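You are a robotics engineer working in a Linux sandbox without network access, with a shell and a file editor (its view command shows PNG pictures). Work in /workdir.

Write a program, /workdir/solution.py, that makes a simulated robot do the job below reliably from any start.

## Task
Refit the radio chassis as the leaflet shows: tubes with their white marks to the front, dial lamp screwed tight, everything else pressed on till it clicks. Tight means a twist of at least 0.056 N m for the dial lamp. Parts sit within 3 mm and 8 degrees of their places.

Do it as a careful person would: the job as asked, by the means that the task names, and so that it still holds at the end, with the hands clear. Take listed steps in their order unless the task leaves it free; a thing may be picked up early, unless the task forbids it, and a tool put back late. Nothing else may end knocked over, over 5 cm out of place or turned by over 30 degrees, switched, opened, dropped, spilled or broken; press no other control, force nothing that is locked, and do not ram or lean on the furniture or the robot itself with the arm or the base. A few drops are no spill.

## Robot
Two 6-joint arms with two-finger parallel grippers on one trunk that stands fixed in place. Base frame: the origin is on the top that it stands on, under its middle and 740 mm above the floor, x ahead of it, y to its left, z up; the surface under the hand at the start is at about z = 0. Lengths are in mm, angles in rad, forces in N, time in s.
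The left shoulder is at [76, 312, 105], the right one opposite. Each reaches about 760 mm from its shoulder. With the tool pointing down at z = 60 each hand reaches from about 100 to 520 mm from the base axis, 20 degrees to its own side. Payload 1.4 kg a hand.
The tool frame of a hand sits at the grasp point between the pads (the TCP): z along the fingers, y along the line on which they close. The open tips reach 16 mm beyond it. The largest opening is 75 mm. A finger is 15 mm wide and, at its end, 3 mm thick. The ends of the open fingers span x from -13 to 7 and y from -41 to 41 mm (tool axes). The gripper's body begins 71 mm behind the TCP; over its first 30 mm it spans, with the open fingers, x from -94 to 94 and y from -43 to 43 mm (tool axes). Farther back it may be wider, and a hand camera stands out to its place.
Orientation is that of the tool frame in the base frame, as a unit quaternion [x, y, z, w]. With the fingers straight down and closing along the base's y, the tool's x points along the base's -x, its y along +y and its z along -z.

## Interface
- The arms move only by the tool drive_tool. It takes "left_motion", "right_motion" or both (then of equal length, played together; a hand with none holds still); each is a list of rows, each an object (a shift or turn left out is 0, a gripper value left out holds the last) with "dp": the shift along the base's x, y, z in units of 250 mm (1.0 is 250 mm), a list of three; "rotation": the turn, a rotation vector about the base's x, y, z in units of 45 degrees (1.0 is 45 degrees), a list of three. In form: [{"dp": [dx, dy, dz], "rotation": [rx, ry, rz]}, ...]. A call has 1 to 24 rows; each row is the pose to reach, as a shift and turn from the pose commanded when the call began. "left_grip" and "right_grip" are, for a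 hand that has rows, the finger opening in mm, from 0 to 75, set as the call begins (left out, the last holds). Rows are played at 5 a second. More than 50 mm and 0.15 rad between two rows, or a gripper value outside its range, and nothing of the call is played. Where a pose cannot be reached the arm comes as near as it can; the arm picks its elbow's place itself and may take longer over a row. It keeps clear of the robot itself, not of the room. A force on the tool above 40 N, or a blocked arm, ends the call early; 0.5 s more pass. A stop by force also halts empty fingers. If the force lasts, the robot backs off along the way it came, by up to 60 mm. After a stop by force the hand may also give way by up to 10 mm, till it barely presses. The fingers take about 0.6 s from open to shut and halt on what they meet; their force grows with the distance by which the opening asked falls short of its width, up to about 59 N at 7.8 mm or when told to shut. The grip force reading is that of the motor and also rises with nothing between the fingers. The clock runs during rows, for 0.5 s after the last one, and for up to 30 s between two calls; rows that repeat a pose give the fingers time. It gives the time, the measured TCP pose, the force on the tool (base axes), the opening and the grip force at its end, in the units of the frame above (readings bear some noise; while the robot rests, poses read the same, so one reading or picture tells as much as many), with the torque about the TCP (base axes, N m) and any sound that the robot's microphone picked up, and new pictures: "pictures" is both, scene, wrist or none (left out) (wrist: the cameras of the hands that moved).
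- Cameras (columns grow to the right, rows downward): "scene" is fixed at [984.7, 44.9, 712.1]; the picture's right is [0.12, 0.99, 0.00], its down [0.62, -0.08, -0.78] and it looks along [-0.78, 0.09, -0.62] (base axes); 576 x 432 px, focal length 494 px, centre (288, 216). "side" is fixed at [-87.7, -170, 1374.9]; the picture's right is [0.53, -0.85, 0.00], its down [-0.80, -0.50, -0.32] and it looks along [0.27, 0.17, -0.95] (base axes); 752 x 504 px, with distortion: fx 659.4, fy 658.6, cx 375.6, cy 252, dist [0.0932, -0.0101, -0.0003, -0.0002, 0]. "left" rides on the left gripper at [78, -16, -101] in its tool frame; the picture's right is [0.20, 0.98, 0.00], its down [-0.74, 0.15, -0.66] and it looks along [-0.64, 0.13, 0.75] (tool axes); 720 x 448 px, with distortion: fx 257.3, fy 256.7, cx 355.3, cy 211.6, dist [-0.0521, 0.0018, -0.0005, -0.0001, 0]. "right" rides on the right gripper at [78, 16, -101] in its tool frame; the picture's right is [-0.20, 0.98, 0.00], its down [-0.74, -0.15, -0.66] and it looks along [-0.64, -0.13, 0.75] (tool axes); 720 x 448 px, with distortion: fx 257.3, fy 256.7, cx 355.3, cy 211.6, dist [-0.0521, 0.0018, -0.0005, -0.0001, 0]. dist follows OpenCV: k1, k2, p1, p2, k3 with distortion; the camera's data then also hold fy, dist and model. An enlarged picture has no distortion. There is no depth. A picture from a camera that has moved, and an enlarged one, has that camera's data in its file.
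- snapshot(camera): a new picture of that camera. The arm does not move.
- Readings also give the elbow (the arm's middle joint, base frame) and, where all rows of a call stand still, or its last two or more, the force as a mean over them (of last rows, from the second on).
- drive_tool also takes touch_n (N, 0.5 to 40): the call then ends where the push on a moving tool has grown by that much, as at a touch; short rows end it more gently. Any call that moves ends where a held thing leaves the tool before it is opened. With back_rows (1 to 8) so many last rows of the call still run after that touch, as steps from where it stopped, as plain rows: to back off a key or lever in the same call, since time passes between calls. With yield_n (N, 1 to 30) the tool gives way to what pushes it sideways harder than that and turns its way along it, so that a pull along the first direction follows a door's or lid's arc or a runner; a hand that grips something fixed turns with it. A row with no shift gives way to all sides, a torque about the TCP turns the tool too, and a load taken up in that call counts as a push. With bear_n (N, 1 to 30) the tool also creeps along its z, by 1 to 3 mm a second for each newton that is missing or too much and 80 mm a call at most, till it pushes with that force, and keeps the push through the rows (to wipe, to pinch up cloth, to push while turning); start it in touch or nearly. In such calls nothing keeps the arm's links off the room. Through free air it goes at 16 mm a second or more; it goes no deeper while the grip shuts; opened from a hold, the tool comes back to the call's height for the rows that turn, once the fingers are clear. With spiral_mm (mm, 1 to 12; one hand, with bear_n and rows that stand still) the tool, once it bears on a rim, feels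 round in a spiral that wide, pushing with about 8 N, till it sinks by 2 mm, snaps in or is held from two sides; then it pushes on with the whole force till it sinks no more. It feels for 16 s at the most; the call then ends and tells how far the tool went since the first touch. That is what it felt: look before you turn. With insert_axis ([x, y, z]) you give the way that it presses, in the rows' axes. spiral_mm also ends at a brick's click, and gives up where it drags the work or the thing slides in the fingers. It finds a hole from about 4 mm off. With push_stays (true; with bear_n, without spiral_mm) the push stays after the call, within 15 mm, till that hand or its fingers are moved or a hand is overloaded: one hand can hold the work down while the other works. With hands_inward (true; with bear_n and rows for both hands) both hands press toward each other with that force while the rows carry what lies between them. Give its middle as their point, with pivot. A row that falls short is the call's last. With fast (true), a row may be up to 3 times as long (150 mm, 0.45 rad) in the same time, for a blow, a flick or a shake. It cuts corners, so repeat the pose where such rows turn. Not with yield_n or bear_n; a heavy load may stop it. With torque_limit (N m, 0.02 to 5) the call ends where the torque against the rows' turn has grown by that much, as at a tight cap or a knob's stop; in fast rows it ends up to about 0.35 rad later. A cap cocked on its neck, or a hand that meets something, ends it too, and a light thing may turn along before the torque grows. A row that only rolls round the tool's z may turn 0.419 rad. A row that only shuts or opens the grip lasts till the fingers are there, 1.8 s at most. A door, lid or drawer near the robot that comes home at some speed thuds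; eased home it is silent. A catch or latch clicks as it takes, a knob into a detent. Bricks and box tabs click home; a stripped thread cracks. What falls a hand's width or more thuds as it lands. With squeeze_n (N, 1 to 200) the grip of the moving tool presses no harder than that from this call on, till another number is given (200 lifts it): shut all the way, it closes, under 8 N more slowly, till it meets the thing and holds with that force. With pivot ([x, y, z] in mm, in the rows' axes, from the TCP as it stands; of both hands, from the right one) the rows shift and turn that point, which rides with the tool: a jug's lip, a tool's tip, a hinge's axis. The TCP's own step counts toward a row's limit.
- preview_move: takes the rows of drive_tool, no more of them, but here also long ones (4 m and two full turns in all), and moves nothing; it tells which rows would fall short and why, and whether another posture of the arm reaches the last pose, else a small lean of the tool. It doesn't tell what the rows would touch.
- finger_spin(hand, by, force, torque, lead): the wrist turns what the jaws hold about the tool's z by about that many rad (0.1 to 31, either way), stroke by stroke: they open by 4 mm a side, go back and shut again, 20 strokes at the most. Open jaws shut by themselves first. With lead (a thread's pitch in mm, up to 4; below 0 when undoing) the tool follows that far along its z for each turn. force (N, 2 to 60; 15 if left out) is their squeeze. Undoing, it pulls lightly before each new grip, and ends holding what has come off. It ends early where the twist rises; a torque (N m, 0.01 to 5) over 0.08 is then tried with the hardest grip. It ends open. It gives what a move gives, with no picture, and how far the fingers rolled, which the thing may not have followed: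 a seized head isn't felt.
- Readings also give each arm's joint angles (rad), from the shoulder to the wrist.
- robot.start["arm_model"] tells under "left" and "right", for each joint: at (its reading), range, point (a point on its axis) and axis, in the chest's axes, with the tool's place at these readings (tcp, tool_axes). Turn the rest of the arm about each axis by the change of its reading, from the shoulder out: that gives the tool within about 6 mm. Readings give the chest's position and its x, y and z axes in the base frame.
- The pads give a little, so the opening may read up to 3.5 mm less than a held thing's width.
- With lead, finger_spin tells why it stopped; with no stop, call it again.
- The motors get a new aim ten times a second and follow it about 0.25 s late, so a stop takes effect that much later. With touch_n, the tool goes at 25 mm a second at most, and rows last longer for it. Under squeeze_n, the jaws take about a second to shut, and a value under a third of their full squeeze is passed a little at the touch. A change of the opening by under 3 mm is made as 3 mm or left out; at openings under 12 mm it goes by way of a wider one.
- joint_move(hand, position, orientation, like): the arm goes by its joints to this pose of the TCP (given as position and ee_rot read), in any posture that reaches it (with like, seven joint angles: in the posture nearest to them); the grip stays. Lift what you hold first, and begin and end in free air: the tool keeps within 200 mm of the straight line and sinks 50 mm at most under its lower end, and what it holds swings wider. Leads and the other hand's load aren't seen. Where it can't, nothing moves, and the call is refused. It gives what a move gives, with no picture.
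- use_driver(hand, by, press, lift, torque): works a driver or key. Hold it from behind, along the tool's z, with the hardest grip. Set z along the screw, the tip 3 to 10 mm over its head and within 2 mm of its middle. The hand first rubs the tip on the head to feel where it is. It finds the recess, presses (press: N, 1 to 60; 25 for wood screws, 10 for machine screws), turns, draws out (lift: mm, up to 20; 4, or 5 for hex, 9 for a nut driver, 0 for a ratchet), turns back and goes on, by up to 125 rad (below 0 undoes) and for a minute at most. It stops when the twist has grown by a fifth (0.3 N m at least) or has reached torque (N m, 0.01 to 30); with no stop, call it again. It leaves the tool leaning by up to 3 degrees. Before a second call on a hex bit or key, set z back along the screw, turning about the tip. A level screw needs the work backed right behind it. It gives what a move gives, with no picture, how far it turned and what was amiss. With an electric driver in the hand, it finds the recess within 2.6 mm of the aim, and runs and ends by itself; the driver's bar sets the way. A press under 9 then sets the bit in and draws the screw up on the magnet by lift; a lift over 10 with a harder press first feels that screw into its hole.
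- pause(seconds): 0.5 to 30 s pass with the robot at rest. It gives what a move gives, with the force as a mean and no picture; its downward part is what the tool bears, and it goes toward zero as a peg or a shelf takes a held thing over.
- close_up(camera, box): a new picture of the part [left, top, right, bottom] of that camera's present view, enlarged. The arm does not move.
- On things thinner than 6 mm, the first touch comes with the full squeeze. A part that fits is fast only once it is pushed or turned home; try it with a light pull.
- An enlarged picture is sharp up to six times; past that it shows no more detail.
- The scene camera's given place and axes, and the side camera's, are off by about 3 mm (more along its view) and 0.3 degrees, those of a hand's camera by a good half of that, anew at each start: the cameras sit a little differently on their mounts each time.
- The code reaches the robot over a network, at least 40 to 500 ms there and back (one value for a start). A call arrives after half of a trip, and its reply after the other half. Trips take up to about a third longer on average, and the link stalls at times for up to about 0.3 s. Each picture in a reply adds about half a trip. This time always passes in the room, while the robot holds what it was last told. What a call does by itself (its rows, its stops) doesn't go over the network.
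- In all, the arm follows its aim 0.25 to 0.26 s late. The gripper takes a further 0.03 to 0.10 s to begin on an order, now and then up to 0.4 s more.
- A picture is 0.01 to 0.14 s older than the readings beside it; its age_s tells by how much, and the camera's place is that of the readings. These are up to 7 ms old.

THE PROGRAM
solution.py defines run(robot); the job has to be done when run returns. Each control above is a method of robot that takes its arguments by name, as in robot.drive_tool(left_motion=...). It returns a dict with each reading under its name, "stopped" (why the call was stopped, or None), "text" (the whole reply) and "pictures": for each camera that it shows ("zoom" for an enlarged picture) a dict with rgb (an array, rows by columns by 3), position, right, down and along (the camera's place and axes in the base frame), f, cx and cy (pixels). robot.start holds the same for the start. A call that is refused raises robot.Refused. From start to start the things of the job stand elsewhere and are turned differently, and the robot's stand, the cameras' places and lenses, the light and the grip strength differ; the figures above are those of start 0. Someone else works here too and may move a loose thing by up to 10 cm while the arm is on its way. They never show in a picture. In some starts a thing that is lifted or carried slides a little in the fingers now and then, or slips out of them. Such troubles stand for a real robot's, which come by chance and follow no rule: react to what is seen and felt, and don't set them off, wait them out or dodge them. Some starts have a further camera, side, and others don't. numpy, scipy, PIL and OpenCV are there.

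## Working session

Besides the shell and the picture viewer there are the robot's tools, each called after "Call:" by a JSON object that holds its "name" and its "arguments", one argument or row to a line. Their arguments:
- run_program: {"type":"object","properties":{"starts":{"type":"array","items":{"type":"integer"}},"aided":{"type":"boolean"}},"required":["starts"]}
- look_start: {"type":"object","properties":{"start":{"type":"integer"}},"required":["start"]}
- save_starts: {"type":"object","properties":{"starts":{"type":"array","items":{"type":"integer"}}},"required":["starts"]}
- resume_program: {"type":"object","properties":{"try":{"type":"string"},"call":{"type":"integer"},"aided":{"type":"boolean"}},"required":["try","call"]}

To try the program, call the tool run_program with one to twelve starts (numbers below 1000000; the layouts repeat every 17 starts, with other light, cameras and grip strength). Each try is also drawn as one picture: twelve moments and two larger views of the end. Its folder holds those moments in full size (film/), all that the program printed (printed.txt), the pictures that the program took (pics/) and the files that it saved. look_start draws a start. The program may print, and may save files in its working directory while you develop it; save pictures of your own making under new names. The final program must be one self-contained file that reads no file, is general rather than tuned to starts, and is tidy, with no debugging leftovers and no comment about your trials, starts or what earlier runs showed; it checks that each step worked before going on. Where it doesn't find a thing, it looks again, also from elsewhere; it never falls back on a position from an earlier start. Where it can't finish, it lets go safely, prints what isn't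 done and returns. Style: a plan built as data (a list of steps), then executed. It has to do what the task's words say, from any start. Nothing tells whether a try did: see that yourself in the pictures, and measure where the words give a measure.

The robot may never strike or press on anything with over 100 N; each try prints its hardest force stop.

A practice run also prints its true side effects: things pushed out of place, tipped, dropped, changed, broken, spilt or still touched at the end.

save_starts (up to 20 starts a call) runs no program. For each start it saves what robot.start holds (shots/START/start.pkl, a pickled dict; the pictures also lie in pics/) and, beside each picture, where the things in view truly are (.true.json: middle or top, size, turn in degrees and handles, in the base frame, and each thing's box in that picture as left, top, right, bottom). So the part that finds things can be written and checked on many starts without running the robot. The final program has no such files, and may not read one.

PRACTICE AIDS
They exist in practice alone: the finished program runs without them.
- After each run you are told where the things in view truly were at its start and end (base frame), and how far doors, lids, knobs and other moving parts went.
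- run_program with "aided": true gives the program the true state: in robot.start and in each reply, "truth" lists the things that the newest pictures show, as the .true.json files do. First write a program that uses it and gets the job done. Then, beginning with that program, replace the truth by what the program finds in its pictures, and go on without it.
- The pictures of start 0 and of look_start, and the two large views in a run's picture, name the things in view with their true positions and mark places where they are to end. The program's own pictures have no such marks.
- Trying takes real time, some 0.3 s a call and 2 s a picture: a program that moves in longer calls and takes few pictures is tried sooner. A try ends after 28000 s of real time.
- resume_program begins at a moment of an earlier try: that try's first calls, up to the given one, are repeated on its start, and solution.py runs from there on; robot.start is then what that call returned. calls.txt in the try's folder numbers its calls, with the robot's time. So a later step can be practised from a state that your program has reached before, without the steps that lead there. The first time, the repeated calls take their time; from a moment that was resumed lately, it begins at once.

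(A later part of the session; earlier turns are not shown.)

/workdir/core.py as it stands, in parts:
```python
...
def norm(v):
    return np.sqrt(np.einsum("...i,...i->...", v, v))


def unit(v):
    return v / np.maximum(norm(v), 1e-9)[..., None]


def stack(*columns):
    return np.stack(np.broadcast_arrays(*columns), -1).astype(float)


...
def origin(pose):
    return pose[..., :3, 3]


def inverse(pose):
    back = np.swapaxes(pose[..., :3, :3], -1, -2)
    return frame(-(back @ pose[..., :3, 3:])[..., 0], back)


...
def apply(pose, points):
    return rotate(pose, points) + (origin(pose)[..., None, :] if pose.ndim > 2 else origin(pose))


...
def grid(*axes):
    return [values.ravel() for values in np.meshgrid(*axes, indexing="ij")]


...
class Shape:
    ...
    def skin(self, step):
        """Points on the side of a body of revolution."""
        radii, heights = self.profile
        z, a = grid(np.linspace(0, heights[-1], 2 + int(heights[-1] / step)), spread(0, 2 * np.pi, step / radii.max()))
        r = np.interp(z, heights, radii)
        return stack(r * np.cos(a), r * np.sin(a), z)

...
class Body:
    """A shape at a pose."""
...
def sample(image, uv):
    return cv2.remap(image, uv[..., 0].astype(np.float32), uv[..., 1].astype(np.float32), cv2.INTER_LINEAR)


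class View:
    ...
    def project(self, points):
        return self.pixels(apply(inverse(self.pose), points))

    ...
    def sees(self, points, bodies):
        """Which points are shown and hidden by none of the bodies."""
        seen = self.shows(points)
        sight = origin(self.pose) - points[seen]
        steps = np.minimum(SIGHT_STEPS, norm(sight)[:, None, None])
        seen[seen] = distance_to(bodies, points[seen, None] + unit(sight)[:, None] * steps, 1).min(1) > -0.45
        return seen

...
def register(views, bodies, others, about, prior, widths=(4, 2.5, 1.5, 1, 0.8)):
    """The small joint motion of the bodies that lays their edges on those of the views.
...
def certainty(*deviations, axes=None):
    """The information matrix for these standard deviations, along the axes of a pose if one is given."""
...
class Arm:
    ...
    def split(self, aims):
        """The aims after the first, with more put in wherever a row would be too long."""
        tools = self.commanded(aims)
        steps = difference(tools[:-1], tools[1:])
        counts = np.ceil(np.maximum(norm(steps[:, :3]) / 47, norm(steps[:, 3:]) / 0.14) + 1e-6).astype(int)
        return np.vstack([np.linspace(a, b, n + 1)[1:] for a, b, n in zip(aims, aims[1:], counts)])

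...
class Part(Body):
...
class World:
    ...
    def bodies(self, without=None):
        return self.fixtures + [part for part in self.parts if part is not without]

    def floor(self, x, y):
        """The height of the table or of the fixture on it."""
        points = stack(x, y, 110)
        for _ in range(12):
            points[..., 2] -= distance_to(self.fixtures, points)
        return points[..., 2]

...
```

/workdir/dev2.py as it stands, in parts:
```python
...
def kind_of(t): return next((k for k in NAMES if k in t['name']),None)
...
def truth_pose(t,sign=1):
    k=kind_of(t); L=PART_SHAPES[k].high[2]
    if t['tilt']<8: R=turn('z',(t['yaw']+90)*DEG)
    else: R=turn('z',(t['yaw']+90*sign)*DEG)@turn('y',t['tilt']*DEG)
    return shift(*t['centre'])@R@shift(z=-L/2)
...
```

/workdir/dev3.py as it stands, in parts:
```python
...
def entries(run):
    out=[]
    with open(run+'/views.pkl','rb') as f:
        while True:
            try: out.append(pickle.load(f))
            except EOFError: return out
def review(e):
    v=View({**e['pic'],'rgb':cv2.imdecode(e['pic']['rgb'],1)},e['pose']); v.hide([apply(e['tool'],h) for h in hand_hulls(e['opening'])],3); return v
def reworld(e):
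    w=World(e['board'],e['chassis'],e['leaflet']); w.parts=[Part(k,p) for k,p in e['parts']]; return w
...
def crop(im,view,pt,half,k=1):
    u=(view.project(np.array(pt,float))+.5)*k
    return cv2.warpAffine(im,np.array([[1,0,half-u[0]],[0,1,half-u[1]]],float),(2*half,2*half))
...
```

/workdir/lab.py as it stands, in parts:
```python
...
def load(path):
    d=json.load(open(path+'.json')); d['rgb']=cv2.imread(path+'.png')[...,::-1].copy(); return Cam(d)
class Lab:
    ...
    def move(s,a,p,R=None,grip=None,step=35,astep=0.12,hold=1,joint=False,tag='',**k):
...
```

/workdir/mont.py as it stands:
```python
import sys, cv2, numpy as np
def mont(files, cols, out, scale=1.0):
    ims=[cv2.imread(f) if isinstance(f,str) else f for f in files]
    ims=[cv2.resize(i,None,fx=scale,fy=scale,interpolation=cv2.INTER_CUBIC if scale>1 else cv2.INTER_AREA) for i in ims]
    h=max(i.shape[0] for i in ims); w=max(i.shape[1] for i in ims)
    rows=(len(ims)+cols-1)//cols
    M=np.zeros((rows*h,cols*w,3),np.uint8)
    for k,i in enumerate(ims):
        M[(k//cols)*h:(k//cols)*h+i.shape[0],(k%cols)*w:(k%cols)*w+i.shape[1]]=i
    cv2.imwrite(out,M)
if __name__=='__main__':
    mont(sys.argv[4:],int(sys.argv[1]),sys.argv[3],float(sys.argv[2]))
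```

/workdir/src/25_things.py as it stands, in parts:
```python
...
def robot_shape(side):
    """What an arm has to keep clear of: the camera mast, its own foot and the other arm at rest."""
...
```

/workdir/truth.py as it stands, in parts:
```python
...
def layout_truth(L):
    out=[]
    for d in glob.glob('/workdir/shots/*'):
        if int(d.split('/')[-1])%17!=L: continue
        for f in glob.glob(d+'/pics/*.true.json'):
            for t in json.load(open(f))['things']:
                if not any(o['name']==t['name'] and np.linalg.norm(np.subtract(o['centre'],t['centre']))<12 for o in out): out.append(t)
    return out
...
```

```bash
cd /workdir; cat > t33.py <<'E'
from dev3 import *
F=pickle.load(open('sfit.pkl','rb')); D={}
rng=np.random.default_rng(0)
for S in range(12):
    E=entries('runs/012_start%d'%S); w=reworld(E[-1]); w.parts=[Part(k,p) for k,p in F[S]]
    x,y=grid(np.arange(100,700,15.),np.arange(-500,640,15.)); z=w.floor(x,y); P=stack(x,y,z+.5); B=apply(inverse(w.board.pose),P)
    felt=(abs(B[:,0])<118)&(abs(B[:,1])<410)&(z<10); table=(z<1)&((abs(B[:,0])>136)|(abs(B[:,1])>426))
    rim=apply(w.board.pose,np.vstack([stack(s*127.2,np.arange(-410,410,10.),9) for s in(1,-1)]))
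    wood=apply(w.board.pose,stack(*grid(np.arange(53,100,6.),np.arange(213,400,6.)),22.5))
    plate=P[(z>48)&(z<50)]
    for e in E:
        v=review(e); sets={'felt':P[felt],'table':P[table],'rim':rim,'wood':wood,'plate':plate}
        for p in w.parts:
            if p.kind in('cover','shield','knob','lamp') and register([v],[p],w.bodies(p),p.middle,certainty(.1,.1,.1,.01,.01,.01),(1,)).quality<.45: continue
            Q=p.shape.skin(4); Q=Q[Q[:,2]>{'lamp':14,'black':13,'small':13,'large':13}.get(p.kind,0)]
            if p.kind in('small','large'): Q=Q[Q[:,2]<32]
            Q=apply(p.pose,Q); a=apply(p.pose,apply(inverse(p.pose),Q)*(0,0,1)); n=unit(Q-a); f=(n*unit(origin(v.pose)-Q)).sum(1)>.4
            sets.setdefault(p.kind,np.zeros((0,3))); sets[p.kind]=np.vstack([sets[p.kind],Q[f]+.5*n[f]])
        for k,Q in sets.items():
            if len(Q)==0: continue
            Q=Q[v.sees(Q,w.bodies()+[Body(robot_shape(1),np.eye(4)),Body(robot_shape(-1),np.eye(4))])]
            if len(Q): D.setdefault(k,[]).append((S,e['n'],e['side'],sample(v.rgb,v.project(Q)[None])[0]))
pickle.dump(D,open('col.pkl','wb'))
E
python3 t33.py; cat > t34.py <<'E'
from dev3 import *
D=pickle.load(open('col.pkl','rb'))
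def feat(c): l=np.log(c+8.); return np.c_[l[:,0]-l[:,1],l[:,1]-l[:,2],l.mean(1)]
for k,L in D.items():
    f=feat(np.vstack([l[3] for l in L])); m=np.array([np.median(feat(l[3]),0) for l in L if len(l[3])>20])
    print('%-7s'%k,len(f),'pct',np.percentile(f,[5,25,50,75,95],0).T.round(2).tolist(),'| sd of view medians',m.std(0))
im=np.full((900,1800,3),255,np.uint8); cols=dict(felt=(40,80,130),table=(60,160,60),rim=(0,200,255),wood=(0,200,255),cover=(0,0,255),shield=(255,0,0),knob=(255,0,255),lamp=(200,200,0),black=(0,0,0),small=(128,128,128))
rng=np.random.default_rng(0)
for k,c in cols.items():
    f=feat(np.vstack([l[3] for l in D[k]])); f=f[rng.permutation(len(f))[:2500]]
    for a,b,l in f: cv2.circle(im,(int(250+a*550),int(750-b*650)),1,c,-1); cv2.circle(im,(int(1150+a*550),int(850-(l-2.5)*260)),1,c,-1)
cv2.imwrite('v/a.png',im)
E
python3 t34.py
```

```text
felt    17879 pct [[0.16, 0.23, 0.26, 0.29, 0.34], [0.24, 0.32, 0.36, 0.4, 0.44], [3.92, 4.5, 4.7, 4.86, 5.11]] | sd of view medians [0.03 0.04 0.18]
table   50995 pct [[-0.12, -0.08, -0.06, -0.04, 0.07], [0.13, 0.17, 0.2, 0.22, 0.28], [4.16, 4.57, 4.74, 4.89, 5.09]] | sd of view medians [0.03 0.02 0.15]
rim     6778 pct [[0.02, 0.13, 0.21, 0.26, 0.33], [0.24, 0.34, 0.41, 0.47, 0.55], [4.61, 5.09, 5.22, 5.32, 5.45]] | sd of view medians [0.07 0.06 0.12]
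wood    6438 pct [[0.13, 0.27, 0.32, 0.36, 0.4], [0.37, 0.52, 0.58, 0.63, 0.69], [4.17, 4.82, 5.04, 5.17, 5.33]] | sd of view medians [0.07 0.07 0.26]
plate   13127 pct [[0.0, 0.03, 0.07, 0.1, 0.17], [0.0, 0.08, 0.12, 0.16, 0.25], [4.55, 4.94, 5.16, 5.45, 5.57]] | sd of view medians [0.04 0.04 0.24]
black   3767 pct [[0.09, 0.17, 0.23, 0.3, 0.38], [0.09, 0.18, 0.25, 0.35, 0.54], [3.5, 3.79, 4.08, 4.32, 4.99]] | sd of view medians [0.05 0.07 0.29]
shield  18278 pct [[0.0, 0.05, 0.1, 0.14, 0.24], [0.01, 0.1, 0.18, 0.24, 0.33], [4.25, 4.6, 4.84, 5.12, 5.54]] | sd of view medians [0.04 0.06 0.19]
cover   11607 pct [[0.18, 0.56, 0.66, 0.71, 0.79], [0.23, 0.53, 0.64, 0.75, 0.91], [3.75, 4.06, 4.28, 4.59, 5.35]] | sd of view medians [0.07 0.09 0.24]
knob    3972 pct [[0.0, 0.08, 0.13, 0.16, 0.23], [0.11, 0.24, 0.29, 0.35, 0.47], [4.42, 4.87, 5.2, 5.36, 5.5]] | sd of view medians [0.05 0.06 0.26]
lamp    947 pct [[0.0, 0.05, 0.14, 0.26, 0.39], [0.02, 0.14, 0.22, 0.39, 0.59], [4.43, 4.88, 5.2, 5.47, 5.56]] | sd of view medians [0.09 0.12 0.28]
large   1158 pct [[0.14, 0.3, 0.44, 0.5, 0.59], [0.16, 0.36, 0.6, 0.75, 1.07], [3.36, 3.73, 4.09, 4.55, 5.13]] | sd of view medians [0.07 0.14 0.38]
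small   2069 pct [[0.15, 0.32, 0.46, 0.52, 0.6], [0.16, 0.36, 0.59, 0.72, 0.98], [3.22, 3.66, 3.98, 4.41, 5.16]] | sd of view medians [0.06 0.11 0.32]
```

View /workdir/v/a.png

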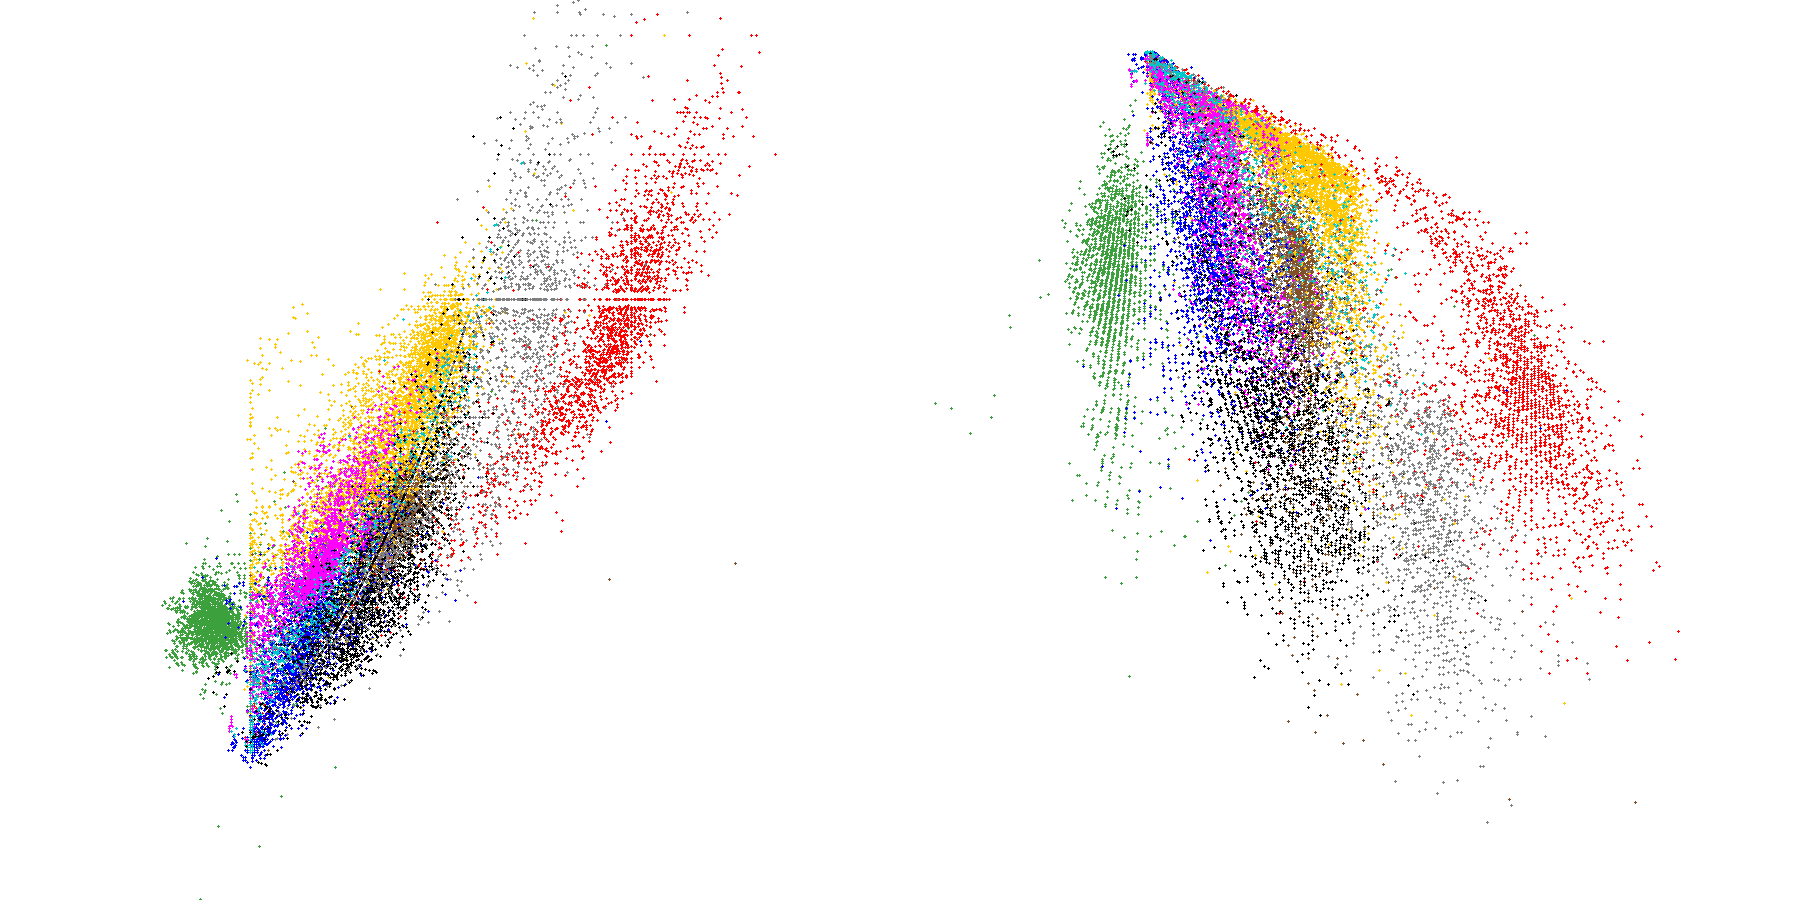

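```bash
cd /workdir; cat > t35.py <<'E'
from dev3 import *
ims=[]
for run in ('013_start30',):
    E=entries('runs/'+run); prev=None
    for e in E:
        w=reworld(e); v=review(e)
        p=w.parts[e['load']] if e['load'] is not None else min(w.parts,key=lambda p:norm(p.middle-origin(e['tool'])))
        if p.kind not in('black','small','large') or norm(p.middle-origin(e['tool']))>90: continue
        im=cv2.resize(v.rgb[...,::-1],None,fx=2.5,fy=2.5,interpolation=cv2.INTER_CUBIC); c=crop(im,v,apply(p.pose,np.array([0,0,30.])),120,2.5)
        z,a=np.meshgrid(np.arange(44,8,-.5),np.arange(0,360,1.5)*DEG,indexing='ij'); r=np.interp(z,*p.shape.profile)
        u=sample(v.rgb,v.project(apply(p.pose,stack(r*np.cos(a),r*np.sin(a),z).reshape(-1,3))).reshape(*z.shape,2))[...,::-1]
        ims.append(np.vstack([c,u]))
print(len(ims)); mont(ims[:32],8,'v/a.png',1)
E
python3 t35.py
```

```text
40
```

View /workdir/v/a.png

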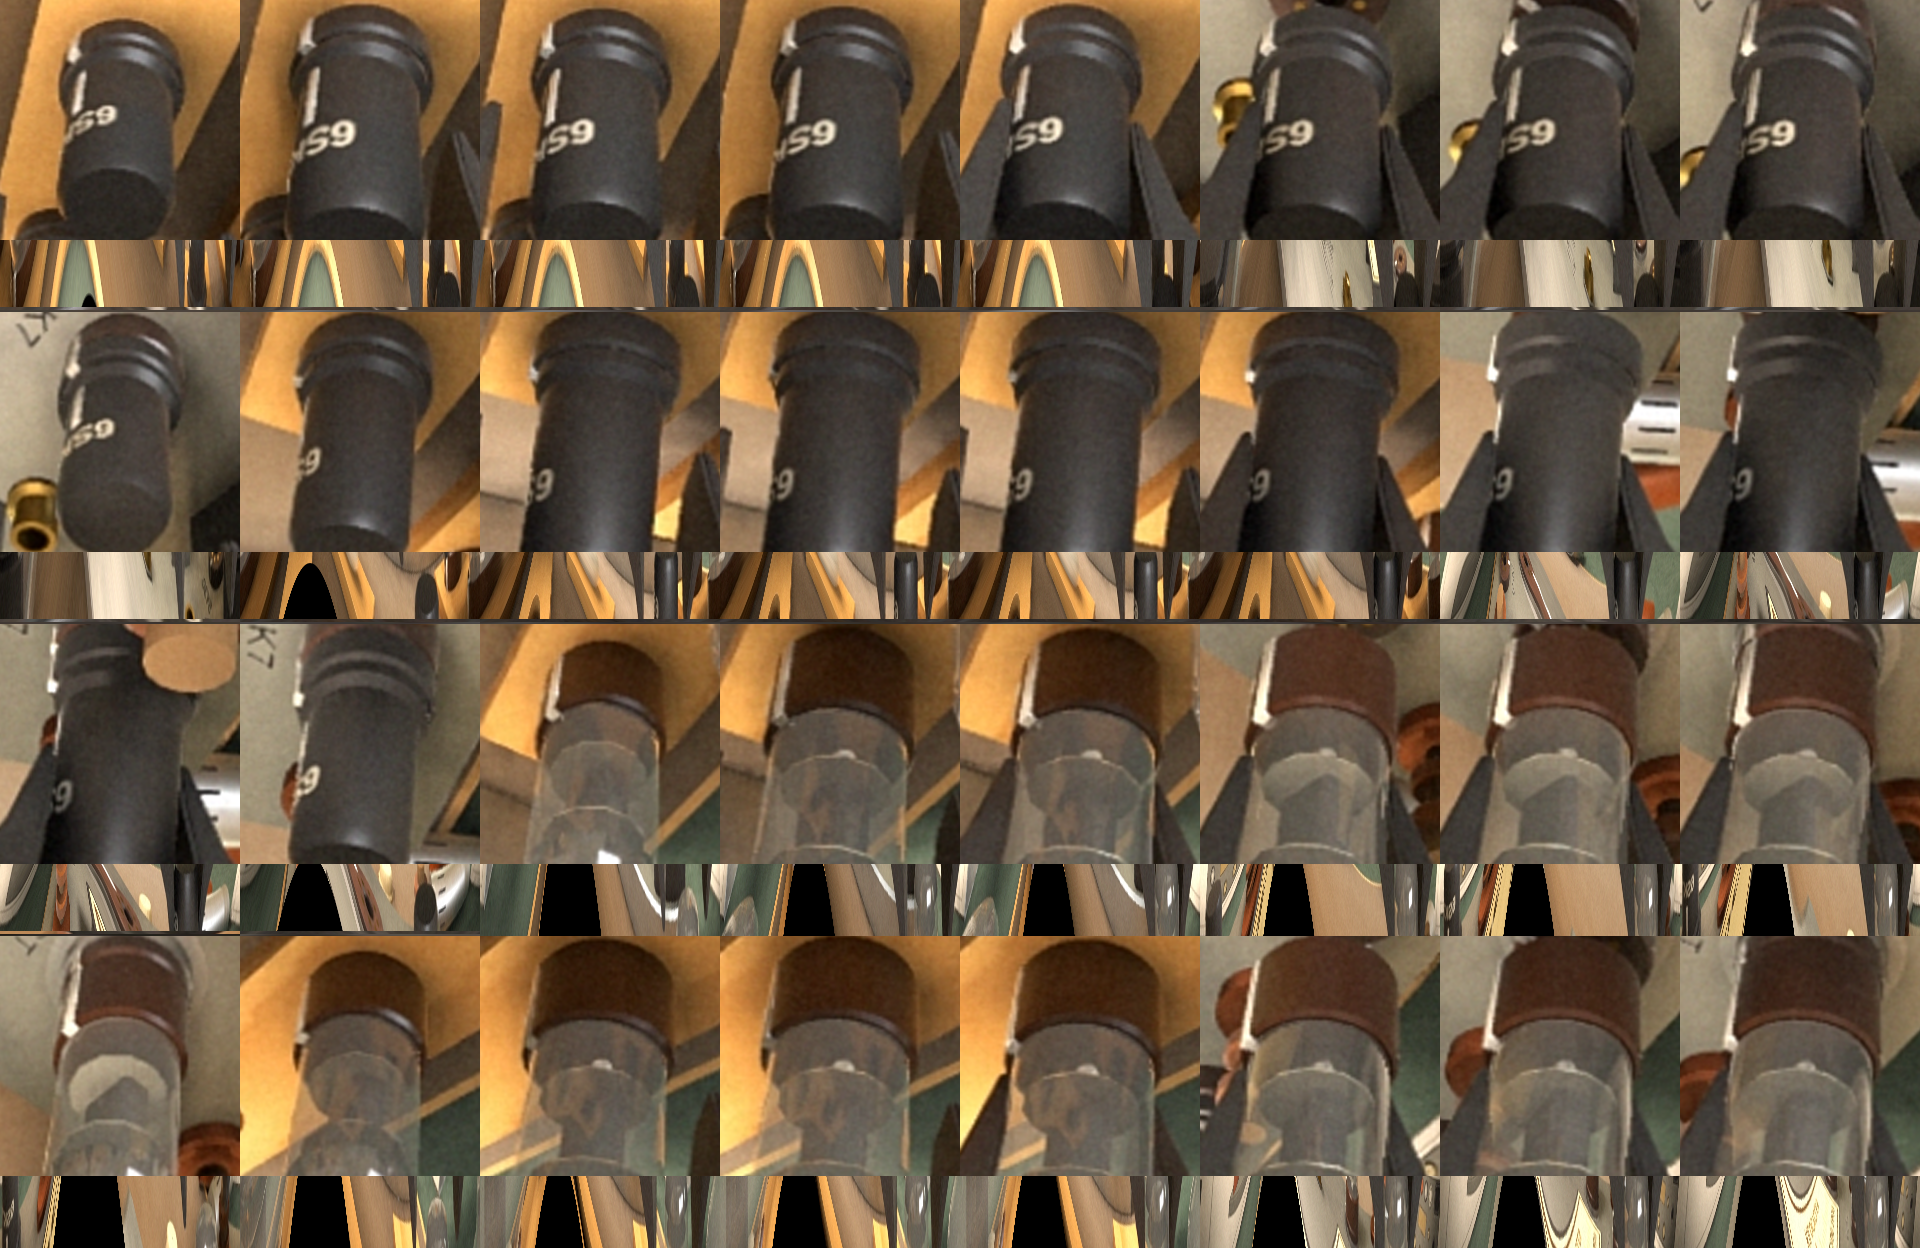

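```bash
cd /workdir; cat > t36.py <<'E'
from dev3 import *
def unwrap(v,p,dr):
    z,a=np.meshgrid(np.arange(44,8,-.25),np.arange(90,270,1)*DEG,indexing='ij'); r=np.interp(z,*p.shape.profile[::-1])+dr
    u=sample(v.rgb,v.project(apply(p.pose,stack(r*np.cos(a),r*np.sin(a),z).reshape(-1,3))).reshape(*z.shape,2))[...,::-1].copy()
    u[::8,90]=(0,255,0)
    for h in (12,20,30,40): u[int((44-h)*4),:8]=(0,255,0)
    return u
ims=[]
for run in ('013_start30','013_start64','012_start1','012_start4'):
    E=entries('runs/'+run); T=[t for t in layout_truth(int(run.split('start')[1])%17) if kind_of(t)]
    for e in E[:(30 if '30' in run else 8)]:
        w=reworld(e); v=review(e)
        for i,(p,t) in enumerate(zip(w.parts,T)):
            if p.kind not in('black','small','large') or i==e['load'] or norm(p.middle-t['centre'])>5: continue
            p.pose=truth_pose(t); eye=origin(inverse(p.pose)@v.pose); a=np.arctan2(eye[1],-eye[0])/DEG; el=np.arctan2(eye[2]-20,np.hypot(*eye[:2]))/DEG
            if abs(a)>65 or el>70 or norm(eye)>330 or not v.sees(apply(p.pose,np.array([[-17.5,0,20]])),w.bodies())[0]: continue
            f=register([v],[p],w.bodies(p),p.middle,certainty(2,2,.3,.004,.004,.001),(2,1.5,1,.8)); p.pose=f.move@p.pose
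            u=unwrap(v,p,.5); cv2.putText(u,'%s a%d e%d d%d'%(p.kind[0],a,el,norm(eye)),(2,12),0,.42,(0,255,255)); ims.append(u)
print(len(ims)); mont(ims[:60],10,'v/a.png',1)
E
python3 t36.py
```

```text
48
```

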